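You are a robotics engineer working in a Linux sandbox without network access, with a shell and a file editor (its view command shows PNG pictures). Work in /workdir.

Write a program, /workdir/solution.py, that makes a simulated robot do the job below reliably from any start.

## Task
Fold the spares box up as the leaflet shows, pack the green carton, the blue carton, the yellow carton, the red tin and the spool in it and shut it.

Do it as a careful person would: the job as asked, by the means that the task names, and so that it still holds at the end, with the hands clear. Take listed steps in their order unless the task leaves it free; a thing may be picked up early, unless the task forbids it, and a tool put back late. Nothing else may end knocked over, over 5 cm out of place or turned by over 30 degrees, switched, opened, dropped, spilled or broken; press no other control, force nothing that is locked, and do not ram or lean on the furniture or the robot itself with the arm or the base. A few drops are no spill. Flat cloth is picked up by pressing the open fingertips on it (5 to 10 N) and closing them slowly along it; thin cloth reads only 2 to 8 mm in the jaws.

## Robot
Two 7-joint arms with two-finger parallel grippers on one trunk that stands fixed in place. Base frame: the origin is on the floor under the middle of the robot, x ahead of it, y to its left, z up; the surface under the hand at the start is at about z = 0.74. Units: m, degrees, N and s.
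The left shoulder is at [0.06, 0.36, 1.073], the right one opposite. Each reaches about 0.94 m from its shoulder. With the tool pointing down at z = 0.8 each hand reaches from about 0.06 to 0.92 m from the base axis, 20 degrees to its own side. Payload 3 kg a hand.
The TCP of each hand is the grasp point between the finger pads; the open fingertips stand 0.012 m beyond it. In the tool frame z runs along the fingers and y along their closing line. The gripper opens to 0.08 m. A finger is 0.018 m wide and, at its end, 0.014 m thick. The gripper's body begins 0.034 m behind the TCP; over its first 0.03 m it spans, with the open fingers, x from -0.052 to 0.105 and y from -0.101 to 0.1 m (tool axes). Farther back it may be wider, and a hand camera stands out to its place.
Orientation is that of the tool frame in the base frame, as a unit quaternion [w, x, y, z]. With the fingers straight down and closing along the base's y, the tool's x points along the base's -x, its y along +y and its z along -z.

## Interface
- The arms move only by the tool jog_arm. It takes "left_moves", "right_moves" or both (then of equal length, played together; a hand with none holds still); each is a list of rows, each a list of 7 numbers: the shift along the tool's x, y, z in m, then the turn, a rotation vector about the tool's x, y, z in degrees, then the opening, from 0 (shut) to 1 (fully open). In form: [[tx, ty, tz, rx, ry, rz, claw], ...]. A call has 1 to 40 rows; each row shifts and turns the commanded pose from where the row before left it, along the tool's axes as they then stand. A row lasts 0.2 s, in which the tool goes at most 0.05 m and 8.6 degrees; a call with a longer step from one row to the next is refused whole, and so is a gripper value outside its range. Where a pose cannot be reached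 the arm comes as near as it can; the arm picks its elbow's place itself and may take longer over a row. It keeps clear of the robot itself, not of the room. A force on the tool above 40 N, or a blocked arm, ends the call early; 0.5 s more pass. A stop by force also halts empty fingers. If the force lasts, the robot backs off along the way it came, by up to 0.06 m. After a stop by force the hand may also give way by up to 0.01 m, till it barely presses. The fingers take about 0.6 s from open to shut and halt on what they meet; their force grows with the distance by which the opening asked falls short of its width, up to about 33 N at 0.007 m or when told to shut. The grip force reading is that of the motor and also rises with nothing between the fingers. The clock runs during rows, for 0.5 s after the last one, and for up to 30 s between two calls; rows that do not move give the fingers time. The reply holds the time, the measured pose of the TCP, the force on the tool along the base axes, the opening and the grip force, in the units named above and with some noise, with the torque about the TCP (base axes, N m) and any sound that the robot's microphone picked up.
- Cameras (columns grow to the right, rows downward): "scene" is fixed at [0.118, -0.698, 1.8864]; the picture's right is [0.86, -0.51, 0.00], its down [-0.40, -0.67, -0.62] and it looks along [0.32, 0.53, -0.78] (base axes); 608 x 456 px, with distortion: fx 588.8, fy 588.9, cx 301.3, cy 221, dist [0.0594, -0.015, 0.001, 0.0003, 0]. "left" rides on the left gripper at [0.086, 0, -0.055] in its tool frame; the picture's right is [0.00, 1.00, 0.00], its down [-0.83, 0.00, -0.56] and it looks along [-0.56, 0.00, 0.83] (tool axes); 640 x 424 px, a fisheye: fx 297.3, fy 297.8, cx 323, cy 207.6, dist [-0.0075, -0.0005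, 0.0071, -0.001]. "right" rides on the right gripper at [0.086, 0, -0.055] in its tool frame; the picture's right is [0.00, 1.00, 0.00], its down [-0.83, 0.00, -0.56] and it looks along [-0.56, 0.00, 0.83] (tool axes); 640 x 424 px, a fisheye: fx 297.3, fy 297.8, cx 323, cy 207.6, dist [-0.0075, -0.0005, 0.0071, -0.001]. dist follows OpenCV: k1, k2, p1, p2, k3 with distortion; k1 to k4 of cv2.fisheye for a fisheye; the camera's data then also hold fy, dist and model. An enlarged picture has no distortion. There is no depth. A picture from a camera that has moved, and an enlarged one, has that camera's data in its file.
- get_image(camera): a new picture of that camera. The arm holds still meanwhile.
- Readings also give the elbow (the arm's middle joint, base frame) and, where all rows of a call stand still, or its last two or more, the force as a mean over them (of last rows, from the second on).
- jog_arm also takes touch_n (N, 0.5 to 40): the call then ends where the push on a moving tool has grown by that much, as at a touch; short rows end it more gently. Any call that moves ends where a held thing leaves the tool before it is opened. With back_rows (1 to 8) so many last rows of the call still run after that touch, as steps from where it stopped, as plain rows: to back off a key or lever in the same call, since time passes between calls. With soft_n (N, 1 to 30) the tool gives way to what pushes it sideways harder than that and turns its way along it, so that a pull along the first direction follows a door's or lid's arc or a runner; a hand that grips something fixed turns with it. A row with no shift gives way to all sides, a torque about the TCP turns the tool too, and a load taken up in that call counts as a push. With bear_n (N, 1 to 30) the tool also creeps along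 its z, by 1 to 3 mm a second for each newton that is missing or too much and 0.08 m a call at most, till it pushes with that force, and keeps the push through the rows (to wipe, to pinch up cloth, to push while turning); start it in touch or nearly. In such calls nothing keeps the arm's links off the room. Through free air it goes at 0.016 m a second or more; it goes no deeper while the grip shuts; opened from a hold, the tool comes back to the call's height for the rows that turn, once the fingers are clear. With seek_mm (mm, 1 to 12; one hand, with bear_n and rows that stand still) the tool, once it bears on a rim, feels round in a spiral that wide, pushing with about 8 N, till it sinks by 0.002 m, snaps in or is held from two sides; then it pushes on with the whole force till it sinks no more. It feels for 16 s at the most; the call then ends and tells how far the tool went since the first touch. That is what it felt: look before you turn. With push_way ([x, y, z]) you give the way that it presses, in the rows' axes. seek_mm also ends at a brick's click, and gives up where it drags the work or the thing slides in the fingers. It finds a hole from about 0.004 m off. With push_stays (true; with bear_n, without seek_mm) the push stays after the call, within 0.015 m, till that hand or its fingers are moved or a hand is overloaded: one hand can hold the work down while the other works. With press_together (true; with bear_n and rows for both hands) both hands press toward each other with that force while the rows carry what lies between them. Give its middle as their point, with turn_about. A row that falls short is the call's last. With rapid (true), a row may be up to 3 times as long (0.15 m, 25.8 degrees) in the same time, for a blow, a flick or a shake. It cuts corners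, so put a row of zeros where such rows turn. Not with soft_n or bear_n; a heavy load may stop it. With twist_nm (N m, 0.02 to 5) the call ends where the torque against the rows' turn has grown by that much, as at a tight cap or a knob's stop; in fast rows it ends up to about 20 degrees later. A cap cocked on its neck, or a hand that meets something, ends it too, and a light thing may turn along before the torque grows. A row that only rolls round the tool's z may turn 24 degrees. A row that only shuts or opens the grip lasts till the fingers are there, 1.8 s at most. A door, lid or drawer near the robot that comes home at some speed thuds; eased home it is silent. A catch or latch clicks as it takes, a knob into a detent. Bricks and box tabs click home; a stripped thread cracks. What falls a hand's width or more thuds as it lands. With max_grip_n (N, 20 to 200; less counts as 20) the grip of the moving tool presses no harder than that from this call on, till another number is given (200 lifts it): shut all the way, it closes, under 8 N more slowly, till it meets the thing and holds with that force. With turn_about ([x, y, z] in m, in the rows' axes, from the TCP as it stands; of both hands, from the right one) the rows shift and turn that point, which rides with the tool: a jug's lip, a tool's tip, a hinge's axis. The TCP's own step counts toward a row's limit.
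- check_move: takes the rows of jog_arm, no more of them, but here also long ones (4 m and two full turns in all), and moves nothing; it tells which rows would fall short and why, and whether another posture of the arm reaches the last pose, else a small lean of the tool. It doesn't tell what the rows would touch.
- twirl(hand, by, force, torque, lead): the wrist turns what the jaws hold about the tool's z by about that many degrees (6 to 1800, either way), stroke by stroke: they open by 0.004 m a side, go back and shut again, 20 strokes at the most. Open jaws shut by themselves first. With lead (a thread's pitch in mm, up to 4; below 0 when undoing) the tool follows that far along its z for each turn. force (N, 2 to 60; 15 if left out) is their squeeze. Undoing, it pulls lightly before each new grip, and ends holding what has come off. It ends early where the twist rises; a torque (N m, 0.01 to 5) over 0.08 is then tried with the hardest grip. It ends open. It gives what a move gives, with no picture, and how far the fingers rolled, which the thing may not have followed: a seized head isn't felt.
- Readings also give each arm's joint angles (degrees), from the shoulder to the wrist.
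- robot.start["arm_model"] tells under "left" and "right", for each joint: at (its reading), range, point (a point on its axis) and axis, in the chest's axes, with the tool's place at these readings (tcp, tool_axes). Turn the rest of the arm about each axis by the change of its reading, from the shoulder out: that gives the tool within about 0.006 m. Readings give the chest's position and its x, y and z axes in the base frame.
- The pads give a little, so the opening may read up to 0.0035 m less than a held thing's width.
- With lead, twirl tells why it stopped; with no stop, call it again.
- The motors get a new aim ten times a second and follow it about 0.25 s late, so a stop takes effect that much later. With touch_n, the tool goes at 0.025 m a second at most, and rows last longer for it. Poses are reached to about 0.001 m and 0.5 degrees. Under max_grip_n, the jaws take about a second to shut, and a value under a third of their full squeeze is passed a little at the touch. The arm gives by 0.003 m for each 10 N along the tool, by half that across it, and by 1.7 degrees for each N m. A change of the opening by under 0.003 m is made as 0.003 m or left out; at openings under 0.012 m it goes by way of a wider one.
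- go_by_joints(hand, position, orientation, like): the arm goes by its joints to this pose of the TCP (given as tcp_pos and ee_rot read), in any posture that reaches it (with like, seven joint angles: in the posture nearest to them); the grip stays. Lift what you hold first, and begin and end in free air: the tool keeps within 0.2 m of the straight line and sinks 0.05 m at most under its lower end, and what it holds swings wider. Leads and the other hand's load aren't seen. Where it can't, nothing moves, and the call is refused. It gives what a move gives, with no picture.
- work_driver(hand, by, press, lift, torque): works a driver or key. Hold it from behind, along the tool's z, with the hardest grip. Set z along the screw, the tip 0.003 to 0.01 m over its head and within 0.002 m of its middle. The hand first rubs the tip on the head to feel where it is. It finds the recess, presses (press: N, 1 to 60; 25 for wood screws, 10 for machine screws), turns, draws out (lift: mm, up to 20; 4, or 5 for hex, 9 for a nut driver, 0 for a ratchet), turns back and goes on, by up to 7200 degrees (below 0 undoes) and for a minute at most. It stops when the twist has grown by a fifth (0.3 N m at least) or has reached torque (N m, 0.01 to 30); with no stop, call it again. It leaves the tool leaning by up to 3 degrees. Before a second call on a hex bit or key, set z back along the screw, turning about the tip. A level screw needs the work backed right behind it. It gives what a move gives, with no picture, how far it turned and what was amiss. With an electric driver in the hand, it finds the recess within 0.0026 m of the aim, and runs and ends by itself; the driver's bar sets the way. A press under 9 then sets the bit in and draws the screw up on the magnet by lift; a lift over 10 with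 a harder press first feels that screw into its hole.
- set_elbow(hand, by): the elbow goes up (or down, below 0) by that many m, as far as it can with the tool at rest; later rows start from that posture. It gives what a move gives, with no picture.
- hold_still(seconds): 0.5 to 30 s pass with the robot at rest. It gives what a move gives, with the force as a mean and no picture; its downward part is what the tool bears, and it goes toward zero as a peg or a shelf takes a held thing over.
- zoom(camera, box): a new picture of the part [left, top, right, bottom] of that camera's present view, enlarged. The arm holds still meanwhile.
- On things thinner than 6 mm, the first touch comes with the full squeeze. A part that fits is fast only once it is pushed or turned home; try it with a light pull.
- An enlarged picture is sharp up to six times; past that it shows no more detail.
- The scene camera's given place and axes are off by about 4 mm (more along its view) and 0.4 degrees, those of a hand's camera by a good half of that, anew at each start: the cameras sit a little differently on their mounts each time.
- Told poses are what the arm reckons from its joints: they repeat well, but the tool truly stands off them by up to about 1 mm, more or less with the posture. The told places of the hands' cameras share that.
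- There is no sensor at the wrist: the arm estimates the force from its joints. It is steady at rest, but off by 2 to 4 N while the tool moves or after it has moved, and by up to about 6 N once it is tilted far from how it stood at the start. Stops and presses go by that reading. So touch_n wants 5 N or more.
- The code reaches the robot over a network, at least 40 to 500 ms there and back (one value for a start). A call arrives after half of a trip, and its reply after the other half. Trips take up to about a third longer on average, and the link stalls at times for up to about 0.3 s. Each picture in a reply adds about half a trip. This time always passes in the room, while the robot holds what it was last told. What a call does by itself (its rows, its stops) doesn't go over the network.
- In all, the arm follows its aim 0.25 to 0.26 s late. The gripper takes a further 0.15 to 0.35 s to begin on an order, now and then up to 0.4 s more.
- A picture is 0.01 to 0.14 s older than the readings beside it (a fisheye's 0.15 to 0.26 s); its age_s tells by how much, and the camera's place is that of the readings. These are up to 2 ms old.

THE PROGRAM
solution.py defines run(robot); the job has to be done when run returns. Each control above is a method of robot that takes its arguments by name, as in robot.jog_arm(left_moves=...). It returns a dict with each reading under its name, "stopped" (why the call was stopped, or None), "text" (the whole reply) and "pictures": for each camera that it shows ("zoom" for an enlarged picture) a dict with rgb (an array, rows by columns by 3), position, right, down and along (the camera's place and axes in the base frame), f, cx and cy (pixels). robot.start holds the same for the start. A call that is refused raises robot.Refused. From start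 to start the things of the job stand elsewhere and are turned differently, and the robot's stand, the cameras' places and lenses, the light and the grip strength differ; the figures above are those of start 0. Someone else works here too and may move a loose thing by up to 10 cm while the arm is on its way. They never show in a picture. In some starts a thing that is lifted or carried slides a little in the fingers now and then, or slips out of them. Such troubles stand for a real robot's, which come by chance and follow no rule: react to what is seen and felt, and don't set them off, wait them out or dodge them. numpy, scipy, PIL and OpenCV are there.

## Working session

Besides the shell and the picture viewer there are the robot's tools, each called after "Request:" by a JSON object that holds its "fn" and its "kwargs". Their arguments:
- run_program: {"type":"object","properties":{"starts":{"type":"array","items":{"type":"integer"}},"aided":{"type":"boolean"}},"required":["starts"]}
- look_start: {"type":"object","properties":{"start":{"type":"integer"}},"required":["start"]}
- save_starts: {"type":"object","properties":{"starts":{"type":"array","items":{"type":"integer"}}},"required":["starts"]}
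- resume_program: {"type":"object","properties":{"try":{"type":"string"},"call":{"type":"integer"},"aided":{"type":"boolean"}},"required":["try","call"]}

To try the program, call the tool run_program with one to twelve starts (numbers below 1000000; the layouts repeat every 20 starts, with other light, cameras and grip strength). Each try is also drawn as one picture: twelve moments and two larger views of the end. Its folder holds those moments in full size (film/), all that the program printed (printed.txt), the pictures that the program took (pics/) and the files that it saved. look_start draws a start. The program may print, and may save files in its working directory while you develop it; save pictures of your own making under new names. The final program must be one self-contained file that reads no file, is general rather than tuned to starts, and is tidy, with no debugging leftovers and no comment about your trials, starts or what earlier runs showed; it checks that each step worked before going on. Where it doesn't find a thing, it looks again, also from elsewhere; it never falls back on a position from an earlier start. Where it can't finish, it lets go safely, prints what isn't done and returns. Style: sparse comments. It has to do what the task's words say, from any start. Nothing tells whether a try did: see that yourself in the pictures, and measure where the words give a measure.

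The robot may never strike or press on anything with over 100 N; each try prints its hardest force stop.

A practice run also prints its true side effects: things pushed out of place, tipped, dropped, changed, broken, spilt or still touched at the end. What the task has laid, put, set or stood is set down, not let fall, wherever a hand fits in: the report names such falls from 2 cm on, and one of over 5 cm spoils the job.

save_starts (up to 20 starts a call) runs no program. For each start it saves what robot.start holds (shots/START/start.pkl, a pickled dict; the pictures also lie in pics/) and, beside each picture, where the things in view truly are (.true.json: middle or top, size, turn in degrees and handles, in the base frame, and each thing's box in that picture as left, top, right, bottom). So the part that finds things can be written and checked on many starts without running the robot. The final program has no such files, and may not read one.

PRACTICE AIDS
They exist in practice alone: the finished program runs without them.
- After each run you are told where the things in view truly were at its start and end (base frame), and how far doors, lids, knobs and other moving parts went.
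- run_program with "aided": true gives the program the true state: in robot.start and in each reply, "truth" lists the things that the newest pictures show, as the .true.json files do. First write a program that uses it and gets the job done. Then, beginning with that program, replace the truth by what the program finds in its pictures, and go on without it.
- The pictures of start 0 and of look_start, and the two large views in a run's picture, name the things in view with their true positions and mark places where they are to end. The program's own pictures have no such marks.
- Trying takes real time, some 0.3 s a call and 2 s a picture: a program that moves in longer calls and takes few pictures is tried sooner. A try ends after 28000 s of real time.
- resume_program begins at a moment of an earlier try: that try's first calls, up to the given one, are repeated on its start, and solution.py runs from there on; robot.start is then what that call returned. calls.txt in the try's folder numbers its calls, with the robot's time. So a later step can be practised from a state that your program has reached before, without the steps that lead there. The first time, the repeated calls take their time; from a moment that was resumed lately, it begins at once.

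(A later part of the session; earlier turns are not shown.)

```bash
cd /workdir && cat src/d_fit.py src/e_room.py src/f_things.py
```

```text
class Trace:
    """The box's marks as one view should show them, and how well the picture answers beside each."""

    def __init__(self, view, frame, folds, reach, panels=NAMES):
        frames, eye = panel_frames(folds), frame.local(view.eye)
        panel, beyond, flat, out = (m[np.isin(MARKS[0], [NAMES.index(name) for name in panels])] for m in MARKS)
        turns, shifts = map(np.array, zip(*frames.values()))
        R, cut, slot = turns[panel], beyond == NOTHING, beyond == panel
        middle, outward, up = dot(R, flat[:, None]) + shifts[panel], dot(R, out[:, None]), R[:, :, 2]
        distance = np.linalg.norm(eye - middle, axis=1)
        ray, along = (eye - middle) / distance[:, None], np.cross(up, outward)
        slant = np.linalg.norm(np.cross(ray, along), axis=1) + 1e-6
        face, scale = np.sign(dot(ray, up)), view.picture['f'] / distance / slant

        # Steep panels are darker than flat ones; flat creases, slots and the cut faces of flat card are dark lines.
        bend = np.array([folds.get(name, 0) for name in NAMES])[np.maximum(panel, beyond)] * ~cut * ~slot
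        joined = ~cut & (np.sign(dot(ray, turns[beyond, :, 2])) == face)
        steep, steep_beyond = (np.clip((0.9 - face * turns[i, 2, 2]) / 0.7, 0, 1) for i in (panel, beyond))
        contrast = steep - steep_beyond * joined
        width = np.where(cut, CARD * dot(ray, outward), 5 * abs(dot(ray, up))) * scale
        line = np.where(cut, (width > 0.8) & (steep < 0.5), (abs(bend) < 8) & (panel >= beyond) & (face > 0) & (width > 1.2))
        keep = line | cut | (abs(bend) > 25) & (~joined | (abs(contrast) > 0.25))

        lift = face * CARD / 2 * np.where(cut & (width > 0), line - 1., 1)
        inset = face * CARD / 2 * np.tan(np.radians(np.clip(bend, 0, 90)) / 2)
        flat = flat + lift[:, None] * (0, 0, 1) - inset[:, None] * out
        points = middle + lift[:, None] * up - inset[:, None] * outward
        pixels = view.project(frame.world(points))
        keep &= view.sees(pixels) & (slant > 0.3) & ~hidden(points - outward * ~line[:, None], eye, frames)
        self.view, self.panel, self.flat, self.pixels = view, panel[keep], flat[keep], pixels[keep]
        run, away = (view.project(frame.world(points[keep] + way[keep])) - self.pixels for way in (along, outward))
        normal = run[:, ::-1] * (1, -1) / np.linalg.norm(run, axis=1, keepdims=True)
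        self.normal = normal * np.sign(dot(normal, away))[:, None]
        self.answers = self.measure(run, reach, *(a[keep, None] for a in (line, cut | slot, np.clip(width, 0, 7), contrast)))

    def measure(self, run, reach, line, strong, width, contrast):
        def profile(aside):
            centre = self.pixels[:, None] + (np.arange(-reach, reach + 1.) + aside)[..., None] * self.normal[:, None]
            return fetch(self.view.tones, [centre + s * run[:, None] for s in (-2.4, -0.8, 0.8, 2.4)]).mean(0)

        gap = np.where(line, width / 2 + 1.6, 1.4)
        inner, outer = profile(-gap), profile(gap)
        middle = (profile(-width / 6) + profile(width / 6))[..., 0] / 2
        light, warmth, _ = np.moveaxis(inner - outer, -1, 0)
        ridge = ((inner + outer)[..., 0] / 2 - middle - 0.35 * abs(light)) / np.where(strong, 0.1, 0.04)
        sign = np.where(contrast < -0.25, -1, 1)
        shade = np.where(abs(contrast) > 0.25, np.maximum(-sign * light, 0), light)
        step = np.hypot(np.maximum(sign * warmth, 0) / 0.07, shade / 0.16) / (1 + abs(contrast)) - 0.25
        answer = np.where(line, ridge, step)
        return answer / (1 + abs(answer))

    def shift(self, frame, folds, mount=None):
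        """How far each mark moves across its line if box or camera stand otherwise."""
        R, t = (np.array(part)[self.panel] for part in zip(*panel_frames(folds).values()))
        points = frame.world(dot(R, self.flat[:, None]) + t)
        return dot(self.view.project(points, mount) - self.pixels, self.normal)


def best_fit(slopes, answers, spread, windows=(3, 2, 2, 1.5), so_far=0):
    """The change of the unknowns that lays the marks on the nearest strong answers."""
    offsets = np.arange(answers.shape[1]) - answers.shape[1] // 2
    rows, change, prior = np.arange(len(answers)), np.zeros(slopes.shape[1]), 1 / np.square(spread)
    for window in windows:
        apart = offsets - (slopes @ change)[:, None]
        peak = np.clip(np.argmax(answers - 0.25 * (apart / window) ** 2, 1), 1, len(offsets) - 2)
        a, b, c = (answers[rows, peak + i] for i in (-1, 0, 1))
        found = offsets[peak] + np.clip((a - c) / (2 * np.minimum(a - 2 * b + c, -1e-3)), -1, 1)
        for _ in range(3):
            weight = np.maximum(b, 0) ** 2 / (1 + ((found - slopes @ change) / (0.4 * window)) ** 2)
            change = np.linalg.solve(slopes.T * weight @ slopes + np.diag(prior), slopes.T * weight @ found - prior * so_far)
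    return change


def place_slopes(trace, frame, folds):
    return np.stack([trace.shift(Frame(frame.place + d, frame.mirror), folds) for d in np.eye(3)], 1)


def search_place(views, frame, folds, panels=NAMES):
    """The best place on a grid round the given one."""
    reach = 18
    grid = np.mgrid[-9:10:1.5, -9:10:1.5, -3:3.1:0.5].reshape(3, -1)
    total = 0
    for view in views:
        trace = Trace(view, frame, folds, reach, panels)
        answers = np.pad(ndimage.maximum_filter1d(trace.answers, 2) + trace.answers, ((0, 0), (1, 1)))
        index = np.clip(np.round(place_slopes(trace, frame, folds) @ grid).astype(int) + reach + 1, 0, 2 * reach + 2)
        total = total + np.take_along_axis(answers, index, 1).sum(0)
    return Frame(frame.place + grid[:, np.argmax(total)], frame.mirror)


def refine(views, frame, folds, hinges=(), panels=NAMES):
    """Fits the box's place and the angles of these hinges to the nearest edges in the views."""
    start, folds = vec(*frame.place, *(folds[name] for name in hinges)), dict(folds)
    change = np.zeros_like(start)
    for windows in ((3, 2, 2), (2, 1.5), (1.5, 1.5)):
        traces = [Trace(view, frame, folds, 6, panels) for view in views]
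        slopes = [np.column_stack([place_slopes(t, frame, folds)] + [t.shift(frame, {**folds, name: folds[name] + 1}) for name in hinges])
                  for t in traces]
        change += best_fit(np.concatenate(slopes), np.concatenate([t.answers for t in traces]),
                           vec(5, 5, 2, *[4] * len(hinges)), windows, change)
        frame = Frame((start + change)[:3], frame.mirror)
        folds.update(zip(hinges, (start + change)[3:]))
    return frame, folds


def answers_at(views, frame, folds, panels=NAMES, slack=0):
    return np.concatenate([Trace(view, frame, folds, slack, panels).answers.max(1) for view in views])


def agreement(views, frame, folds, panels=NAMES):
    """The mean answer of the pictures at the marks."""
    answers = answers_at(views, frame, folds, panels)
    return np.sum(answers) / (len(answers) + 20)


def possible_folds(name, folds):
    """The ways in which a panel may stand after it was worked at."""
    if name == 'front':
        return [dict(front=a, top=min(0.55 * curl, 88), inner=curl - min(0.55 * curl, 88))
                for a in range(0, 97, 4) for curl in range(0, min(20 + 3 * a, 190), 8)]
    if name == 'back':
        return [dict(back=a, lid=total - a, flap=np.interp(total, (162, 176), (min(folds['flap'], 60), 87)))
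                for total in np.arange(0, 185, 2.5) for a in range(0, 91, 10) if 0 <= total - a <= 1.2 * a + 10 and total - a < 97]
    if 'side' in name:
        ears = [ear for ear in family(name)[1:] if folds[ear] < 20]
        return [{name: a, **dict.fromkeys(ears, -a / 8)} for a in range(0, 121, 5)]
    return [{name: a} for a in range(-32 if 'ear' in name else 0, 141, 4)]


def search_folds(views, frame, folds, name):
    """The box's place and angles, with this panel standing in whichever way shows best."""
    trials, panels = possible_folds(name, folds), family(name)
    scores = [np.sum(answers_at(views, frame, {**folds, **trial}, panels, 3) - 0.3) for trial in trials]
    chosen = [{hinge: folds[hinge] for hinge in trials[0]}]
    for i in np.argsort(scores)[::-1]:
        if len(chosen) < 5 and all(max(abs(trials[i][h] - other[h]) for h in other) > 7 for other in chosen):
            chosen.append(trials[i])
    fits = [refine(views, frame, {**folds, **trial}, list(trial)) for trial in chosen]
    return max(fits, key=lambda fit: np.sum(answers_at(views, *fit) - 0.2))


def fit_box(views, guesses, folds, moved, loose):
    """Agreement, place and angles of the box, of which one panel may have been moved and the loose ones may have shifted."""
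    steady = [name for name in NAMES if not moved or name not in family(moved)]
    frames = [refine(views, search_place(views, frame, folds, steady), folds, (), steady)[0] for frame in guesses]
    frame = max(frames, key=lambda frame: agreement(views, frame, folds, steady))
    if moved:
        frame, folds = search_folds(views, frame, folds, moved)
    frame, folds = refine(views, frame, folds, [name for name in loose if abs(folds[name]) > 3])
    return agreement(views, frame, folds), frame, folds


def calibrate(views, frame, mounts):
    """Fits both cameras' mounts, with the blank's place, to views of the flat blank."""
    spread = vec(20, 20, 10, *([0.25] * 3 + [2.5] * 3) * 2)
    for windows in ((5, 4, 3), (3, 2, 2), (2, 1.5, 1.5)):
        slopes, answers = [], []
        for view in views:
            trace, first = Trace(view, frame, {}, 9), 3 + 6 * HANDS.index(view.hand)
            block = np.zeros((len(trace.pixels), 15))
            block[:, :3] = place_slopes(trace, frame, {})
            block[:, first:first + 6] = np.stack([trace.shift(frame, {}, view.mount + d) for d in np.eye(6)], 1)
            slopes.append(block)
            answers.append(trace.answers)
        so_far = np.concatenate([np.zeros(3), *mounts.values()])
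        change = best_fit(np.concatenate(slopes), np.concatenate(answers), spread, windows, so_far)
        frame = Frame(frame.place + change[:3], frame.mirror)
        for hand, part in zip(HANDS, change[3:].reshape(2, 6)):
            mounts[hand] += part
    return frame


CELL = 4.
GRID = np.stack(np.meshgrid(np.arange(140, 1000, CELL), np.arange(-760, 760, CELL), indexing='ij'), -1)


def from_above(view, z=0):
    """The view's tones laid out on the table's grid, and which cells it sees."""
    pixels = view.project(lifted(GRID, z))
    steep = np.linalg.norm(GRID - view.eye[:2], axis=-1) < 2.2 * view.eye[2]
    return fetch(view.tones, pixels), view.sees(pixels) & steep


def table_tones(tones, seen):
    """The bare table's light, warmth and greenness, as the commonest ones in the middle of the view."""
    cells = tones[seen & (abs(GRID[..., 0] - 600) < 180) & (abs(GRID[..., 1]) < 550)]
    cells = cells[cells[:, 1] > np.percentile(cells[:, 1], 80) - 0.3]
    return np.median(cells[cells[:, 1] < np.median(cells[:, 1]) + 0.02], 0)


def box_shadow(frame, folds, eye):
    """The cells of the table that the box covers as seen from the eye, round the box's own place."""
    half = 95
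    mask = np.zeros((2 * half + 1, 2 * half + 1), np.uint8)
    for (R, t), (*_, outline) in zip(panel_frames(folds).values(), PANELS.values()):
        p = frame.world(lifted(outline, CARD / 2) @ R.T + t)
        p = eye + (p - eye) * (eye[2] / np.maximum(eye[2] - p[:, 2:], 40))
        cv2.fillPoly(mask, [np.round(((p - frame.origin)[:, 1::-1] / CELL + half) * 8).astype(np.int32)], 1, shift=3)
    ring = cv2.dilate(mask, np.ones((9, 9))) - mask
    rim = mask - cv2.erode(mask, np.ones((9, 9)))
    return (mask / mask.sum() + rim / rim.sum()) / 2 - ring / ring.sum()


def likely_places(views, frame, folds, turn, within):
    """Places where the box's outline holds warmer colour than what lies round it, best first."""
    warm = []
    for view in views:
        tones, seen = from_above(view)
        warm.append((np.clip(tones[..., 1] - table_tones(tones, seen)[1], 0, 0.14) - 0.05) * seen)
    near = np.linalg.norm(GRID - frame.place[:2], axis=-1) < within
    found = []
    for yaw in frame.place[2] + np.arange(-turn, turn, 4):
        turned = Frame((*frame.place[:2], yaw), frame.mirror)
        score = sum(cv2.filter2D(w, -1, box_shadow(turned, folds, v.eye), borderType=cv2.BORDER_CONSTANT)
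                    for v, w in zip(views, warm))
        cell = np.unravel_index(np.argmax(np.where(near, score, -1)), near.shape)
        found.append((score[cell], (*GRID[cell], yaw)))
    places = []
    for _, place in sorted(found, reverse=True):
        if all(abs(wrap(place[2] - p[2])) > 5 for p in places):
            places.append(place)
    return [Frame(place, frame.mirror) for place in places[:4]]


class Room:
    """Where the table's near edge runs, and how much room there is round trays and taller things."""

    def __init__(self, views, things):
        busy, seen, rise = 0, 0, 0
        for view in views:
            tones, sees = from_above(view)
            light, warmth, green = np.moveaxis(tones - table_tones(tones, sees), -1, 0)
            wood = (light > -0.9) & (abs(warmth - 0.06) < 0.23) & (abs(green) < 0.09)
            busy, seen = busy + (sees & ~wood), seen + sees
            rise = rise + (np.roll(light, -1, 0) - np.roll(light, 1, 0)) * np.roll(sees, 1, 0) * np.roll(sees, -1, 0)
        ys = np.arange(-400, 400, 8.)
        lines = [(x, slope) for x in np.arange(160, 600, 2.) for slope in np.linspace(-0.1, 0.1, 21)]
        self.edge = max(lines, key=lambda line: np.mean(np.minimum(self.read(rise, np.stack([line[0] + line[1] * ys, ys], -1)), 1)))
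        taken = (2 * busy > seen) & (self.support(GRID) > 6)
        taken = ndimage.binary_fill_holes(ndimage.binary_opening(taken, np.ones((2, 2))))
        labels = ndimage.label(taken)[0]
        trays = [labels[tuple(np.round((place[:2] - GRID[0, 0]) / CELL).astype(int))] for place in things]
        self.low, self.tall = self.distances(taken), self.distances(taken & ~np.isin(labels, trays))

    @staticmethod
    def distances(mask):
        if not mask.any():
            return np.full(mask.shape, 500.)
        return (ndimage.distance_transform_edt(~mask) - ndimage.distance_transform_edt(mask) - 0.5 + mask) * CELL

    @staticmethod
    def read(chart, points):
        return fetch(chart.astype(np.float32), ((points - GRID[0, 0]) / CELL)[..., ::-1])

    def support(self, points):
        return points[..., 0] - self.edge[0] - self.edge[1] * points[..., 1]

    def clearance(self, points):
        """Room to spare at these points; tall things lean away, and low ones are passed over."""
        height = points[..., 2]
        over_low = self.read(self.low, points[..., :2]) + 100 * (height > 38)
        return np.minimum(over_low, self.read(self.tall, points[..., :2]) + 0.3 * height)


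WHITE = (0., -0.26, 0.)
# In packing order: name, size, colour counted from the table's, and place across the box.
THINGS = (('blue carton', (48, 36, 26), (-0.25, -0.95, -0.05), 38),
          ('yellow carton', (40, 32, 24), (0.05, 0.65, 0.26), -42),
          ('red tin', (44, 44, 22), (-0.6, 0.62, -0.56), 39),
          ('spool', (42, 42, 24), WHITE, -42),
          ('green carton', (75, 28, 26), (-0.3, -0.4, 0.26), -4))


def likeness(tones, colour):
    """How much each cell shows this colour, paler or deeper."""
    chroma, wanted = tones[..., 1:] - np.float32(WHITE[1:]), np.float32(colour[1:]) - np.float32(WHITE[1:])
    if colour != WHITE:
        chroma *= np.clip(np.linalg.norm(wanted) / (np.linalg.norm(chroma, axis=-1, keepdims=True) + 1e-6), 0.6, 1.5)
    off = (chroma - wanted) / np.float32((0.2 if colour == WHITE else 0.33, 0.14))
    return np.exp(np.minimum(tones[..., 0] - colour[0], 0.2) - dot(off, off))


def stencil(size, yaw, cell, label):
    """A soft mask that weighs a thing's top against its surroundings, or a label against its border."""
    half = int((np.hypot(*size[:2]) / 2 + 9) / cell)
    points = np.moveaxis(np.mgrid[-half:half + 1, -half:half + 1], 0, -1) * cell
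    x, y = abs(points @ unit(yaw)), abs(points @ unit(yaw + 90))
    top = np.hypot(x, y) - size[0] / 2 if size[0] == size[1] else np.maximum(x - size[0] / 2, y - size[1] / 2)
    borders = (np.maximum(x - 0.43 * size[0], y - 0.32 * size[1]), top) if label else (top, top - 7)
    inner, outer = (np.clip(0.5 - d / cell, 0, 1) for d in borders)
    return (inner / inner.sum() - (outer - inner) / (outer - inner).sum()).astype(np.float32)


def square(centre, half, cell):
    return np.moveaxis(np.mgrid[-half:half + cell:cell, -half:half + cell:cell], 0, -1) + centre[:2]


class Thing:
    """One of the things to pack, with its place and its size as it lies."""

    def __init__(self, name, size, colour, across):
        self.name, self.upright, self.size, self.colour, self.across = name, size, size, colour, across
        self.round, self.long = size[0] == size[1], size[0] > 60
        self.place, self.home, self.misses = vec(0, 0, 0), None, 0
        self.tumbled = self.astray = False

    def lies(self):
        a, b, c = self.upright
        return [(a, b, c), (a, c, b), (b, c, a)][:3 - self.round if self.tumbled else 1]

    def outline(self):
        half = vec(*self.size[:2]) / 2
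        ring = unit(np.arange(0, 360, 15))
        ring = ring * half if half[0] == half[1] else np.clip(1.42 * ring, -1, 1) * half
        return Frame(self.place, 1).world(lifted(ring, self.size[2] + 4))

    def scan(self, view, size, grid, yaws, others, room):
        """The best (score, x, y, yaw) for a top of this size on a grid of points."""
        cell = grid[1, 0, 0] - grid[0, 0, 0]
        pixels = view.project(lifted(grid, min(size[2], 32 if self.round else 80) + 3.5))
        tones = fetch(view.tones, pixels) - view.table
        seen = view.sees(pixels) & (np.linalg.norm(grid - view.eye[:2], axis=-1) < 1.7 * view.eye[2])
        seen = ndimage.minimum_filter(seen, int(0.8 * size[1] / cell))
        if room:
            seen &= room.read(room.tall, grid) > 6
        colour, white = likeness(tones, self.colour), likeness(tones, WHITE)
        for other in others:
            colour *= np.linalg.norm(grid - other.place[:2], axis=-1) > 22 * (self.colour == WHITE)
        if self.round and (self.tumbled or self.colour != WHITE):  # lettering and the spool's waist are filled in
            disc = cv2.getStructuringElement(cv2.MORPH_ELLIPSE, [int(14 / cell) * 2 + 1] * 2)
            colour = cv2.morphologyEx(colour, cv2.MORPH_CLOSE, disc)
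        best = (0, 0, 0, 0)
        for yaw in yaws[:1] if size[0] == size[1] else yaws:
            score = 0
            if self.round or self.tumbled:
                score = cv2.filter2D(colour, -1, stencil(size, yaw, cell, False))
            if not self.round and size[0] == self.upright[0]:
                mask = stencil(size, yaw, cell, True)
                border, label = (np.maximum(cv2.filter2D(image, -1, mask), 0) for image in (-colour, white))
                score = np.maximum(score, 1.4 * np.sqrt(border * label))
            at = np.unravel_index(np.argmax(score * seen), seen.shape)
            best = max(best, (score[at] * seen[at], *grid[at], yaw))
        return best

    def spot(self, views, grid, others, room, least):
        """Takes the place and the lie that the views show best; tells whether they show it at all."""
        found = []
        for view in views:
            for size in self.lies():
                score, *place = self.scan(view, size, grid, np.arange(0, 180, 12), others, room)
                if score > 0:
                    close = square(place, size[0] / 2 + 24, 0.6)
                    found.append((self.scan(view, size, close, place[2] + np.arange(-9, 9.1, 1.5), others, room), size))
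        (self.score, *place), size = max(found, default=((0,), None))
        if self.score > least:
            self.place, self.size = vec(*place), size
        return self.score > least
```

```bash
cd /workdir && cat src/g_plan.py src/h_eyes.py src/m_job.py src/n_main.py
```

```text
FRONT, LID = 0, 1
# For each stage the box's yaws, seen from the lid hand's shoulder, that keep the arms apart,
# and its outermost poses: hand, fingertip, heading, lean.
STAGES = {
    'sides': ((100, 128), [(FRONT, (152, 0, 0), 0, 0), (LID, (-152, 0, 0), 180, 0), (LID, (-108, 0, 35), 180, 20),
                           (LID, (-50, 0, 3), 180, 20), (FRONT, (50, 0, 3), 0, 20), (FRONT, (0, -145, 3), -90, 0)]),
    'near ears': ((116, 160), [(FRONT, (144, -88, 8), -42, 14), (FRONT, (98, 0, 75), -90, 0), (FRONT, (0, -145, 3), -90, 10),
                               (LID, (144, 88, 8), 42, 14), (LID, (98, 0, 75), 90, 0), (LID, (0, 145, 3), 90, 10)]),
    'far ears': ((106, 160), [(FRONT, (-144, -88, 8), 222, 14), (FRONT, (-98, 0, 75), -90, 0), (FRONT, (0, -145, 3), -90, 10),
                              (LID, (-144, 88, 8), 138, 14), (LID, (-98, 0, 75), 90, 0), (LID, (0, 145, 3), 90, 10)]),
    'front': ((100, 160), [(FRONT, (0, -181, 0), -90, 0), (LID, (0, 180, 3), 90, 15), (LID, (0, 15, 3), 90, 8),
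                           (FRONT, (0, -65, 9), 0, -21)]),
    'wings': ((100, 118), [(FRONT, (139, 188, 0), 0, 0), (LID, (-139, 188, 0), 180, 0), (LID, (-112, 188, 25), 180, 20),
                           (FRONT, (80, 188, 3), 0, 20), (FRONT, (0, -75, 60), 0, 0)]),
    'corners': ((106, 124), [(LID, (-88, -10, 44), 180, 20), (LID, (-55, -35, 30), 180, 20), (FRONT, (88, -10, 44), 0, 20)]),
    'lid': ((106, 124), [(LID, (0, 292, 0), 90, 0), (LID, (0, 274, 10), 90, 22), (FRONT, (0, -60, 52), -90, 45),
                         (LID, (-44, -30, 15), 90, 0), (LID, (44, -30, 15), 90, 0), (FRONT, (-45, 35, 15), -90, 0),
                         (FRONT, (0, -179, 120), -90, 8)])}
HAND_HULL = np.array([(x, s * y, z) for s in (1, -1) for x, y, z in
                      ((9, 54, 12), (-9, 54, 12), (9, 25, 12), (9, 65, -21), (20, 103, -34), (95, 16, -48), (112, 16, -66))], float)


def placed(points, places, mirror):
    """Points in the box's axes, for each of many places of the box."""
    x, y, z = np.moveaxis(points * vec(mirror, 1, 1), -1, 0)
    px, py, yaw = places.T[:, :, None]
    c, s = cos(yaw), sin(yaw)
    return np.stack([px + c * x - s * y, py + s * x + c * y, z + 0 * px], -1)


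def box_edges(folds):
    panel, _, flat, _ = MARKS
    R, t = (np.array(part)[panel] for part in zip(*panel_frames(folds).values()))
    return dot(R, flat[:, None]) + t


def box_rim(folds):
    return box_edges(folds)[MARKS[1] == NOTHING][::2]


def strain(room, stage, places, mirror, folds, spare=0):
    """How badly each place suits a stage; 0 where everything has room, support and reach."""
    def short(margin):
        return np.maximum(spare - margin, 0) ** 2

    (low, high), poses = STAGES[stage]
    yaw = (places[:, 2] if mirror > 0 else 180 - places[:, 2]) % 360
    aslant = yaw - bearing(places[:, :2] * (1, mirror) - SHOULDER['right'][:2])
    total = short(3 * np.minimum(aslant - low, high - aslant))
    total += short(room.clearance(placed(box_rim(folds), places, mirror)).min(1) - 4)
    for role, point, heading, lean in poses:
        tcp, R = hand_pose(vec(*point), heading, lean)[:3], attitude(heading, lean)
        points = placed(np.vstack([tcp, tcp + R[:, 2], tcp + HAND_HULL @ R.T]), places, mirror)
        total += short(room.clearance(points[:, 2:]).min(1) - 4)
        hand, headings = HANDS[::mirror][role], (mirror * (yaw + heading))[:, None]
        total += short(slack(hand, points[:, 0], points[:, 1] - points[:, 0]))
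        total += short(3 * (142 - abs(wrist_turn(hand, np.hstack([points[:, 0], headings])))))
        if point[2] <= CARD:
            total += short(room.support(points[:, 0]) - (25 if point[2] else 0))
    return total


def better_place(room, stages, box, folds):
    """A place for the first of the stages, mindful of the others, that the box can slide to in a line."""
    here = box.place[None]
    now = strain(room, stages[0], here, box.mirror, folds)[0]
    if now < 10:
        return None
    x, y, yaw = np.mgrid[80:300:7., -150:151:7., 134:196:3.].reshape(3, -1)
    places = np.stack([room.edge[0] + x, here[0, 1] + y, yaw if box.mirror > 0 else 180 - yaw], 1)
    steps = places - here
    steps[:, 2] = wrap(steps[:, 2])
    need = strain(room, stages[0], places, box.mirror, folds)
    keep = np.argsort(need)[:4000]
    places, steps, need = places[keep], steps[keep], need[keep]
    cost = need + 0.03 * np.linalg.norm(steps * (1, 1, 3), axis=1) + 0.03 * strain(room, stages[0], places, box.mirror, folds, 20)
    for stage in stages[1:]:
        cost += np.minimum(0.2 * strain(room, stage, places, box.mirror, folds, 6), 20)
    rim = box_rim(folds)
    least = min(room.clearance(placed(rim, here, box.mirror)).min(), 4) - 1
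    for share in np.linspace(0.1, 0.9, 9):
        cost += 20 * np.maximum(least - room.clearance(placed(rim, here + share * steps, box.mirror)).min(1), 0) ** 2
    best = np.argmin(cost)
    return Frame(here[0] + steps[best], box.mirror) if need[best] < 0.6 * now else None


EARS = ('near front ear', 'near back ear', 'far front ear', 'far back ear')
TABLE = np.stack(np.meshgrid(np.arange(240, 950, 2.5), np.arange(-720, 720, 2.5), indexing='ij'), -1)


class Eyes:
    """Keeps `box`, `folds` and `things` up to date from the hands' cameras."""

    def __init__(self, robot):
        self.robot, self.arms = robot, Arms(robot)
        self.mounts = {hand: np.zeros(6) for hand in HANDS}
        self.folds, self.loose = dict.fromkeys(NAMES[1:], 0.), NAMES[1:]
        self.box = self.room = self.last_look = None
        self.table, self.views = {hand: np.zeros(3, np.float32) for hand in HANDS}, []
        self.things = [Thing(*data) for data in THINGS]

    def hand(self, role):
        return HANDS[::self.box.mirror][role]

    def snap(self, hand):
        arms, other = self.arms, other_hand(hand)
        view = View(hand, self.robot.get_image(camera=hand)['pictures'][hand], self.mounts[hand], self.table[hand], arms.gap(hand))
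        view.leave_out(arms.position(other), arms.rotation(other))
        return view

    def views_from(self, poses):
        self.arms.fly({hand: eased(hand, pose) for hand, pose in poses.items()}, wait=2)
        return [self.snap(hand) for hand in poses]

    def overview(self, x=370, y=190, z=380, turn=0):
        return self.views_from({hand: vec(x, s * y, z, 180 - s * turn, 0, OPEN) for hand, s in zip(HANDS, (1, -1))})

    def watch(self, heading, y=10, z=200):
        """Both hands look at the box, facing each other."""
        return self.views_from({self.hand(role): self.box.pose((*(0, y) + 125 * unit(h), z), h)
                                for role, h in ((FRONT, heading), (LID, heading + 180))})

    def survey(self):
        """Finds the blank, the things and what is in the way, and fits the cameras' mounts."""
        for shift in (0, 50, -30):
            views = self.overview(540 + shift, 260, 340, 10) + self.overview(370 + shift)
            fit, box, _ = fit_box(views, likely_places(views[2:], Frame((560, 0, 180), 1), {}, 180, 330), {}, None, ())
            if fit > 0.12:
                break
        else:
            raise Trouble('the blank was not found')
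        for view in views[2:]:
            view.table[:] = table_tones(*from_above(view))
        self.search_table(views, self.things)
        self.room = Room(views, [thing.place for thing in self.things])
        for thing in self.things:
            thing.home = thing.place
        self.box = Frame(box.place, 1 if cos(box.place[2]) < 0 else -1)
        self.box = calibrate(views + self.watch(-90), self.box, self.mounts)

    def search_table(self, views, things):
        for thing in sorted(things, key=lambda thing: thing.round):
            thing.spot(views, TABLE, self.others(thing), self.room, 0.1)

    def spot_near(self, thing, views, radius):
        return thing.spot(views, square(thing.place, radius, 2), self.others(thing), self.room, 0.3)

    def others(self, thing):
        return [other for other in self.things if other is not thing]

    def is_inside(self, thing, margin=0):
        return np.all(abs(self.box.local(vec(*thing.place[:2], 0))[:2]) < vec(SIDE_X, WALL_Y) + margin)

    def move_box(self, box):
        """Takes a new place for the box, and so for what is in it."""
        for thing in filter(self.is_inside, self.things):
            x, y, yaw = thing.place
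            thing.place = vec(*box.world(self.box.local(vec(x, y, 0)))[:2], yaw + box.place[2] - self.box.place[2])
        self.box = box

    def look(self, stance, moved=None):
        """Finds the box again, and how a panel that was moved now stands."""
        if self.last_look == (stance, self.arms.reply['t']):
            return
        lost = False
        for _ in range(5):
            views = self.views = self.overview() if lost else self.watch(*stance)
            fit, box, folds = fit_box(views, [self.box], self.folds, moved, self.loose)
            if fit < 0.3:
                guesses = [box] + likely_places(views, self.box, self.folds, 44, 150 + 100 * lost)
                fit, box, folds = fit_box(views, guesses, self.folds, moved, self.loose)
            settled = not lost and np.linalg.norm(box.origin - self.box.origin) < 35
            lost = fit < 0.22 - 0.07 * lost
            if not lost:
                self.move_box(box)
                if settled:
                    self.last_look = stance, self.arms.reply['t']
                    return self.folds.update(folds)
        raise Trouble('the box was not found')

    def confirm(self, hand, allowed=8, panels=NAMES):
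        """Makes sure from where a hand is that the box has stayed in place."""
        self.arms.go(hand, self.arms.pose[hand], wait=1)
        views = [self.snap(hand)]
        box = refine(views, search_place(views, self.box, self.folds, panels), self.folds, (), panels)[0]
        shift = np.linalg.norm((box.place - self.box.place) * (1, 1, 2))
        if shift > allowed or agreement(views, box, self.folds, panels) < 0.15:
            raise Trouble('the box is not where it was')
        return box


LID_UP = (-90, 70, 240)


class Job(Packer):
    seated = False
    to_do = ('fold the walls', 'fold up the lid', 'pack the things', 'shut the lid')

    def step(self, what, stance, panel, done, act, tries=4):
        """Looks, acts and looks again until the step is seen to be done."""
        for attempt in range(tries + 1):
            try:
                self.look(stance, panel if attempt else None)
                if done():
                    return
                if attempt < tries:
                    act()
            except Trouble as trouble:
                print(f'{what}: {trouble}')
                self.withdraw()
        raise Trouble(f'could not {what}')

    def withdraw(self):
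        for hand in sorted(HANDS, key=lambda hand: hand == self.arms.pressing[0]):
            with suppress(Trouble):
                self.arms.release(hand, 25)
            with suppress(Trouble):
                away = vec(0, 30 * SIDE[hand], 60, 0, 0, 0) * (self.arms.pose[hand][2] < 300)
                self.arms.go(hand, eased(hand, self.arms.pose[hand] + away))

    def make_room(self, *stages):
        for _ in range(3):
            goal = better_place(self.room, stages, self.box, self.folds)
            if goal is None:
                return
            try:
                self.slide(goal)
            except Trouble as trouble:
                print(f'slide the box: {trouble}')
                self.withdraw()
            self.look(LID_UP if self.folds['back'] > 10 else (-90,))

    def fold_walls(self):
        folds = self.folds
        self.make_room('sides', 'near ears', 'far ears', 'front')
        for name in ('near side', 'far side'):
            self.step(f'raise the {name}', (0,), name, lambda: folds[name] > 68, lambda: self.raise_side(name))
        for name in EARS:
            self.make_room(*['near ears'] * ('near' in name), 'far ears', 'front')
            self.step(f'turn in the {name}', (-90,), name, lambda: folds[name] > 72, lambda: self.turn_ear(name))
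        self.make_room('front')
        self.step('raise the front wall', (-90,), 'front', lambda: folds['front'] > 22, self.raise_front)
        self.close_front()

    def close_front(self):
        folds = self.folds
        self.step('roll the front wall', (-90,), 'front',
                  lambda: folds['front'] > 80 and folds['top'] + folds['inner'] > 165, self.roll_front)
        self.step('seat the front wall', (-90,), 'front', lambda: self.seated, self.seat_front)
        folds.update(dict.fromkeys(WALLED, 89.5))
        self.loose = [name for name in self.loose if name not in WALLED]

    def fold_lid(self):
        folds = self.folds
        self.make_room('wings', 'lid')
        for name in ('far wing', 'near wing'):
            self.step(f'raise the {name}', (0, 160), name, lambda: folds[name] > 35, lambda: self.raise_wing(name))
            self.step(f'crease the {name}', (0, 160), name, lambda: folds[name] > 77, lambda: self.crease_wing(name))
        self.make_room('lid')
        self.step('fold the flap', (-90, 120), 'flap', lambda: folds['flap'] > 40, self.raise_flap)
        self.step('raise the back wall', (-90, 90, 240), 'back', lambda: folds['back'] > 18, self.raise_lid)

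    def next_to_pack(self):
        """The first thing that is not seen in its slot, with the hand above it; one that fell comes first."""
        self.look(LID_UP)
        for thing in sorted(self.things, key=lambda thing: not thing.astray):
            if self.is_packed(thing) and not thing.tumbled:
                if self.spot_near(thing, self.views, 40) and self.is_packed(thing):
                    continue
            self.find(thing)
            if not self.is_packed(thing):
                return thing

    def fill(self):
        for _ in range(30):
            try:
                thing = self.next_to_pack()
                if thing is None:
                    return
                if self.is_inside(thing) and thing.misses % 3 == 2:
                    self.make_room('corners')
                    self.draw_clear(thing)
                else:
                    self.stow(thing)
            except Trouble as trouble:
                print(f'pack: {trouble}')
                self.withdraw()
        raise Trouble('could not pack ' + ', '.join(f'the {thing.name}' for thing in self.things if not self.is_packed(thing)))

    def shut(self):
        def attempt():
            self.make_room('lid')
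            self.shut_lid()

        self.step('shut the lid', LID_UP, 'back', lambda: self.folds['back'] + self.folds['lid'] > 174, attempt)

    def work(self):
        for stage in (self.fold_walls, self.fold_lid, self.fill, self.shut):
            stage()
            self.to_do = self.to_do[1:]


def run(robot):
    job = Job(robot)
    try:
        job.survey()
        job.work()
    except Trouble as trouble:
        print(f'Not done: {trouble}. Still to do: {", ".join(job.to_do)}.')
        job.withdraw()
    for hand in HANDS:
        with suppress(Trouble):
            job.arms.park(hand)
```

```bash
cd /workdir && cat src/j_folder.py
```

```text
class Finger:
    """A hand working at one panel, led by its fingertips' inner corner: (outward, height, lean)."""

    def __init__(self, arms, box, hand, heading, aside=0, gap=OPEN):
        self.arms, self.box, self.hand, self.heading, self.gap = arms, box, hand, heading, gap
        self.origin, self.out = vec(0, aside, 1), vec(*unit(heading), 0)

    def pose(self, x, z, lean=0):
        return self.box.pose(self.origin + x * self.out + (0, 0, z), self.heading, lean, self.gap, -9)

    def go(self, points, **options):
        return self.arms.go(self.hand, *(self.pose(*p) for p in points), **options)

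    def push(self):
        return self.arms.force(self.hand) @ self.box.axes @ self.out

    def height(self):
        return self.arms.position(self.hand)[2] - 12 - self.table

    def feel_table(self, x):
        for _ in range(3):
            self.go([(x, 4.5)])
            if self.go([(x, -5)], step=0.8, touch_n=4):
                height = self.arms.position(self.hand)[2] - 12
                if abs(height - 1) < 2.5:
                    self.origin[2] = self.table = height
                    return self.arms.press(*self.arms.pressing)  # a hard touch takes the other hand's push off
        raise Trouble('the table was not felt where it should be')

    def preload(self, edge, force):
        """Skims the table up to a flat panel's cut edge and presses on it; tells how far in the finger is aimed."""
        self.go([(edge + 4, 2.5)], step=3, wait=1)
        self.go([(edge + 2, SKIM + 0.5)], step=1, wait=2)
        idle, depth = self.push(), 4
        self.origin[2] -= np.clip(self.height() - SKIM - 0.5, -0.3, 1)
        self.go([(edge + 1.5, SKIM)], step=1)
        while True:
            self.go([(edge - depth, SKIM)], step=1, wait=2)
            missing = force - (self.push() - idle)
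            if missing < 1.5 or depth > 10:
                return depth
            depth += min(3, missing / 1.6)

    def turn_up(self, hinge, length, start, end, leaning=((45, 110), (0, 20)), dwell=0):
        """Folds a panel from `start` to `end`; a flat one is first lifted by friction on its edge."""
        edge, depth = hinge + length, 4
        if start < 9:
            self.feel_table(edge + 9)
            depth = self.preload(edge, 14)
            self.go([(hinge - depth + length * (cos(a) - a / 400), SKIM + length * sin(a)) for a in (8, 16, 24, 32)])
            self.go([(edge + 7, 0.4 * length), (edge + 7, 4)])
            depth = min(self.preload(edge, 7), 9)

        def arc(angle):
            lean = np.interp(angle, *leaning)
            if angle < 90 - lean:
                point = length * unit(angle) + 1.5 * unit(angle - 90) - np.interp(angle, (10, 80), (6, 9)) * unit(90 - lean)
            else:
                point = (length - np.interp(angle, (120, 170), (9, 6))) * unit(angle) + 1.5 * unit(angle - 90)
            return hinge + point[0] - np.interp(angle, (30, 80), (depth, 1)), max(1.5 + point[1], 2.2), lean

        first = max(18 if length < 60 else 9, start - 10)
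        if start >= 9:
            self.go([(edge + 9, arc(first)[1])])
        self.go([arc(a) for a in (*np.arange(first, end, 9), end)], step=8 if length < 60 else 12, wait=5 * dwell)
        self.go([arc(a) for a in np.arange(end - 15, 0.45 * end - 15, -18)], step=15)
        self.go([(edge + 9, length + 30, 5)])

    def flatten(self, hinge, length, start, end):
        """Presses a raised panel over onto its neighbour, so that it will stay upright."""
        def arc(angle):
            x, z = (length - 7) * unit(angle) + 1.5 * unit(angle - 90)
            return hinge + x, 1.5 + z, np.interp(angle, (120, 165), (15, 0))

        x, z, lean = arc(start - 10)
        self.go([(x + 12, length + 20, lean), (x + 12, z, lean)])
        self.go([arc(a) for a in (*np.arange(start - 10, end, 15), end)], step=8, wait=5)
        self.arms.settle(self.hand, 5)
        self.go([arc(a) for a in (160, 140, 120, 100, 80, 65)] + [(hinge + 20, length + 30, 15)], step=12)


SKIM = 1.1
WALLED = ('front', 'top', 'inner', 'near side', 'far side', 'near front ear', 'far front ear')
SLIP = (1.1, 1.1, 1.2)


class Folder(Eyes):
    """The hand work on the box."""

    def finger(self, role, *args):
        return Finger(self.arms, self.box, self.hand(role), *args)

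    def hold(self, role, point, heading, lean, force, gap=OPEN, other=None):
        """Pins the box with the fingertips, while the other hand goes to watch and sees that it is still there."""
        arms, hand = self.arms, self.hand(role)

        def above(height):
            return self.box.pose(vec(*point) + (0, 0, height), heading, lean, gap, 9)

        arms.fly({hand: above(75), **({} if other is None else {self.hand(1 - role): other})})
        if arms.go(hand, above(4), touch_n=12):
            raise Trouble('the holding hand met something early')
        arms.go(hand, above(-1), step=0.8)
        arms.press(hand, force)
        if arms.force(hand)[2] < force - 7:
            raise Trouble('the holding hand found no support')
        if other is not None:
            self.confirm(self.hand(1 - role))

    def let_go(self, role):
        self.arms.release(self.hand(role), 20)
        self.arms.go(self.hand(role), self.arms.shifted(self.hand(role), 55))

    def slide(self, goal):
        """Slides the box over the table: by its front wall once that stands, else under both hands' fingertips."""
        arms, start = self.arms, self.box
        walled = self.folds['inner'] > 60

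        def at(share, height, gap=30):
            box = Frame(start.place + share * (goal.place - start.place) * (1 if walled else SLIP), start.mirror)
            if walled:
                return {self.hand(FRONT): box.pose((0, -65.5, 28 + height), 0, 0, gap)}
            return {self.hand(FRONT): box.pose((0, -135 if self.folds['front'] < 5 else -15, CARD + height), -90),
                    self.hand(LID): box.pose((0, 200, CARD + height), 90)}

        def lead(*waypoints, **options):
            return arms.follow({hand: [poses[hand] for poses in waypoints] for hand in waypoints[0]}, **options)

        if walled:
            arms.park(self.hand(LID))
        arms.fly(at(0, 75))
        if lead(at(0, 30), at(0, 4), touch_n=12):
            raise Trouble('a hand met something early')
        height, gap = (4, 6) if walled else (-5.5, OPEN)
        lead(at(0, height, gap), step=0.8, wait=4)
        self.move_box(goal)
        lead(*(at(share, height, gap) for share in np.linspace(0.1, 1, 10)), step=6 if walled else 2.5, turn=2)
        lead(at(1, 6), step=4, wait=4)
        lead(at(1, 75))

    def raise_side(self, name):
        role = FRONT if name == 'near side' else LID
        watch = self.finger(role, 180 * role).pose(125, 150)
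        self.hold(1 - role, (-50 * cos(180 * role), 0, CARD), 180 - 180 * role, 20, 26, other=watch)
        finger = self.finger(role, 180 * role)
        finger.go([(142, 50)])
        finger.turn_up(SIDE_X, 41.8, self.folds[name], 157, dwell=4)
        self.let_go(1 - role)

    def turn_ear(self, name):
        """Swings an ear in with one finger and pinches it back against its side."""
        sx, sy = (1 if 'near' in name else -1), (1 if 'back' in name else -1)
        role, arms, gap = (LID if sy > 0 else FRONT), self.arms, 44
        hand = self.hand(role)
        self.hold(1 - role, (0, -sy * 145, CARD), -sy * 90, 10, 22, other=self.box.pose((sx * 30, sy * 110, 170), sy * 90, 0, gap))

        def at(x, y, angle, lean, z=8, gap=gap):
            return self.box.pose((sx * x, sy * y, z), bearing(unit(angle) * (sx, sy)), lean, gap, -9)

        def swing(angle, off=0, z=8):
            turn = np.clip(angle, 42, 90)
            x, y = (SIDE_X, EAR_Y) + 33.25 * unit(angle + 90) + (1.5 + off) * unit(angle) - gap / 2 * unit(turn + 90)
            return at(x, y, turn, 14 - max(angle - 90, 0) / 8, z)

        arms.fly({hand: swing(0, 30, 75)})
        arms.go(hand, swing(0, 30), swing(0, 16))
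        arms.go(hand, *map(swing, (*range(0, 91, 10), 100, 115, 130)), at(SIDE_X, 30, 90, 8), step=10)
        arms.go(hand, at(87, 30, 90, 8, gap=21), wait=2)
        arms.go(hand, at(SIDE_X, 30, 90, 8), wait=2)
        arms.go(hand, *map(swing, (130, 110, 90)), swing(90, 12), swing(90, 12, 75), step=15)
        arms.go(hand, at(98, 0, 90, 0, 75), at(98, 0, 90, 0, 30))
        arms.go(hand, at(70, 0, 90, 0, 30), step=6, wait=5)
        arms.go(hand, at(90, 0, 90, 0, 30), at(90, 0, 90, 0, 75), step=10)
        self.let_go(1 - role)

    def raise_front(self):
        self.hold(LID, (0, 15, CARD), 90, 8, 26, other=self.finger(FRONT, -90).pose(165, 150))
        finger = self.finger(FRONT, -90)
        finger.go([(171, 100)])
        finger.turn_up(WALL_Y, 93.2, self.folds['front'], 90, ((20, 70), (0, 25)))
        self.let_go(LID)

    def roll_front(self):
        """Rolls the wall top and the inner wall over the ears, and draws the tabs to their slots."""
        arms, hand, gap = self.arms, self.hand(FRONT), 44
        self.hold(LID, (0, 180, CARD), 90, 15, 22, other=self.box.pose((0, -150, 170), -90, 0, gap))

        def at(y, z):
            return self.box.pose((0, y - gap / 2, z), 0, 0, gap)

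        def roll(front, inner, radius=36):
            def out(angle):
                return unit(180 - angle)
            top = min(max(inner - front - 12, 0.7 * (inner - front)), 90)
            point = (-WALL_Y, 1.5) + 43 * out(front) + 7 * out(front + top) + 1.5 * out(inner - 90)
            if inner < 109:
                return at(*point + 40 * out(inner) - (40.5 - radius) * out(109) - (13.5, 0))
            if inner <= 180:
                return at(*point + radius * out(inner) - (13.5, 0))
            return at(*point + np.interp(inner, (180, 230), (radius - 13.5, 28)) * out(inner))

        front, curl = self.folds['front'], self.folds['top'] + self.folds['inner']
        if curl < 28:  # a first, steep stroke breaks the creases
            over = [at(-80, 80), at(-68, 76), at(-59, 68), at(-55, 59), at(-54, 48), at(-54, 44)]
            first = max(front - 8, 14)
            arms.fly({hand: at(-172, 130)})
            arms.go(hand, at(-172, 93 * sin(first) + 2))
            arms.go(hand, *(roll(a, a + 14, 33) for a in np.linspace(first, 77, 6)), *over[:3], step=12)
            arms.go(hand, *over[3:], step=6)
            arms.go(hand, *over[-2::-1], at(-135, 76), step=12)
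        path = [(47, 86), (55, 100), (62, 114), (69, 128), (76, 141), (80, 160), (82, 180), (83, 195), (84, 210), (85, 225)]
        if curl > 70:  # a roll that has sprung open is drawn back over the ears
            path = [(front, front + curl - 15), (60, 60 + curl), (80, 75 + curl), (100, 83 + curl), (100, 208), (90, 225)]
        arms.fly({hand: roll(*path[0])})
        arms.go(hand, *(roll(*angles) for angles in path), step=6)
        self.let_go(LID)
        self.pinch_front((35, 22, 0), (22, 22, 0), (32, 14, -10), (30, 9.5, -21))
        self.folds.update(dict.fromkeys(WALLED, 89))

    def pinch_front(self, *way_in):
        """Squeezes the inner wall upright, then guides it lightly while the hand's heel drives the tabs into their slots."""
        arms, hand = self.arms, self.hand(FRONT)

        def move(gap, z, lean=-21, step=5):
            with suppress(Slip):
                arms.go(hand, self.box.pose((-9, -65.5, z), 0, lean, gap, -9), step=step, wait=4)

        for pose in way_in:
            move(*pose)
        arms.clicks = 0
        for _ in range(3):
            for gap in (16, 0, 7.5):
                move(gap, 9.5)
            move(7.5, -2, step=0.8)
            if arms.clicks:
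                break
        move(20, 8)
        move(OPEN, 10)
        move(OPEN, 80, 0, 30)

    def seat_front(self):
        """Presses the wall top level; tabs that have not clicked home yet are led to their slots first."""
        arms, hand = self.arms, self.hand(FRONT)
        arms.fly({hand: self.box.pose((0, -65.5, 80), 0, 0, 40), self.hand(LID): self.box.pose((0, 170, 200), 90)})
        self.confirm(self.hand(LID), 4)
        if not arms.clicks:
            self.pinch_front((40, 9.5))
        arms.go(hand, self.box.pose((0, -65, 80), -90))
        if arms.go(hand, self.box.pose((0, -65, 53), -90), touch_n=12):
            raise Trouble('the front wall stands too high')
        arms.go(hand, self.box.pose((0, -65, 36), -90), step=0.8, wait=2)
        self.seated = arms.clicks > 0 and arms.force(hand)[2] > 12
        self.let_go(FRONT)

    def wing_finger(self, name, hold_x):
        role = FRONT if name == 'near wing' else LID
        watch = self.finger(role, 180 * role, 188, 28).pose(125, 150)
        self.hold(1 - role, (-hold_x * cos(180 * role), 188, CARD), 180 - 180 * role, 20, 26, 28, watch)
        return role, self.finger(role, 180 * role, 188, 28)

    def raise_wing(self, name):
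        role, finger = self.wing_finger(name, 50)
        finger.go([(130, 45)])
        finger.turn_up(WING_X, 34.3, self.folds[name], 126)
        self.let_go(1 - role)

    def crease_wing(self, name):
        other = 'near wing' if name == 'far wing' else 'far wing'
        role, finger = self.wing_finger(name, 82 if self.folds[other] < 10 else 66)
        finger.flatten(WING_X, 34.3, self.folds[name], 170)
        self.let_go(1 - role)

    def raise_flap(self):
        """Folds the flap only part way: sprung against the front wall it keeps the lid shut."""
        self.hold(FRONT, (0, 150, CARD), -90, 25, 26, other=self.finger(LID, 90).pose(280, 140, 12))
        finger = self.finger(LID, 90)
        finger.go([(283, 45)])
        finger.turn_up(FLAP_Y, 34, self.folds['flap'], 117, ((45, 110), (0, 25)))
        self.let_go(FRONT)

    def raise_lid(self):
        self.hold(FRONT, (0, -35, CARD), -90, 18, 24, other=self.finger(LID, 90).pose(280, 190))
        finger, flap = self.finger(LID, 90), self.folds['flap']
        if self.folds['back'] + self.folds['lid'] < 11:  # lifted by its flap, the lid stays high enough to get under
            lift = [(*(WALL_Y, 1.5) + 43 * unit(a) + 128 * unit(a + b) + 10 * unit(a + b + flap + c) + 1.5 * unit(a + b + flap + c - 90), 15)
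                    for a, b, c in ((0, 0, -10), (0, 0, 10), (4, 3, 17), (10, 6, 20), (17, 11, 23), (24, 15, 23), (31, 21, 23))]
            finger.go([(285, 45, 15), (285, 10, 15)])
            finger.go(lift + lift[-2:2:-1], step=15)
        finger.go([(280, 50, 22), (275, 10, 22)], wait=2)
        arc = [(*(WALL_Y, 1.5) + (171 - np.interp(a, (10, 40, 90), (3, 9, 16))) * unit(a)
                + np.interp(a, (6, 20, 68), (8, 12, 2)) * unit(a - 90), 22)
               for a in (6, 10, 14, 18, 22, 26, 32, 38, 44, 50, 58, 66, 74, 82, 90, 96, 102)]
        finger.go(arc[:-3], step=20)
        with suppress(Trouble):  # the other arm may be in the way of the last stretch
            finger.go(arc[-3:], step=20, wait=5)
        finger.go([(100, 160, 22), (160, 135, 22), (220, 105, 22), (265, 105, 22), (265, 190, 10)], step=25)
        self.let_go(FRONT)

    def lid_point(self, back, lid):
        """Where a finger pushes the lid from behind."""
        radius = np.interp(back + lid, (50, 94, 108, 150), (122, 112, 104, 62))
        clear = 1.5 + np.interp(back + lid, (20, 68), (12, 0))
        return (*(WALL_Y, 0.5) + 43 * unit(back) + radius * unit(back + lid) + clear * unit(back + lid - 90), 22)

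    def shut_lid(self):
        """Swings the lid over and tucks it in; the pushing finger leaves the way it came, in case the lid follows."""
        arms, pusher, guide = self.arms, self.finger(LID, 90), self.finger(FRONT, -90)
        back, lid = self.folds['back'], self.folds['lid']
        if back + lid > 135:
            arms.fly({guide.hand: guide.pose(120, 110, 20), pusher.hand: pusher.pose(60, 170, 22)})
            self.tuck_flap()
            return pusher.go([(60, 170, 22), (200, 190, 10)], step=15)
        self.hold(FRONT, (0, -66, 46), -90, 45, 24, other=pusher.pose(250, 200))
        totals = np.linspace(back + lid - 6, 135, 9)
        backs = np.minimum(back + 0.85 * (totals - back - lid), 89)
        arc = list(map(self.lid_point, backs, totals - backs))
        x, z, lean = arc[0]
        pusher.go([(x + 45, 190, lean), (x + 45, z, lean)])
        try:
            pusher.go(arc, step=15)
            arms.release(guide.hand, 20)
            guide.go([(88, 68, 35), (120, 110, 20)])
            self.tuck_flap()
        finally:
            _, y, z = self.box.local(arms.position(pusher.hand))
            pusher.go([point for point in arc[::-1] if point[0] > y or point[1] > z] + [(x + 45, 170, lean)], step=12)

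    def tuck_flap(self):
        """Leads the flap behind the front wall, deeper if it lands on it, and presses the lid home."""
        arms, hand = self.arms, self.hand(LID)
        if self.finger(LID, 90).go([self.lid_point(89, 56), self.lid_point(89, 66)], touch_n=22):
            raise Trouble('a wing caught on a side')
        self.folds.update(back=89, lid=65)
        self.move_box(self.confirm(self.hand(FRONT), 14, ('front', 'near side', 'far side')))
        guide, ready = self.finger(FRONT, -90), arms.pose[hand]
        guide.go([(105, 68, 8), (92, 68, 8)])
        for reach in (57.5, 54.5, 51.5):
            guide.go([(70, 57, 8), (reach, 49, 8)], step=4, wait=1)
            arms.go(hand, arms.shifted(hand, -22), step=3, wait=1)
            guide.go([(63, 49, 8)], step=0.7, wait=1)
            if arms.position(hand)[2] < 66:
                break
            arms.go(hand, ready, step=3)
        else:
            raise Trouble('the flap did not go in')
        guide.go([(90, 54, 8), (170, 120, 8)])
        arms.go(hand, arms.shifted(hand, -3), step=3, wait=1)
        arms.go(hand, arms.shifted(hand, 20), step=3)
        self.folds.update(back=88, lid=93, flap=87)
```

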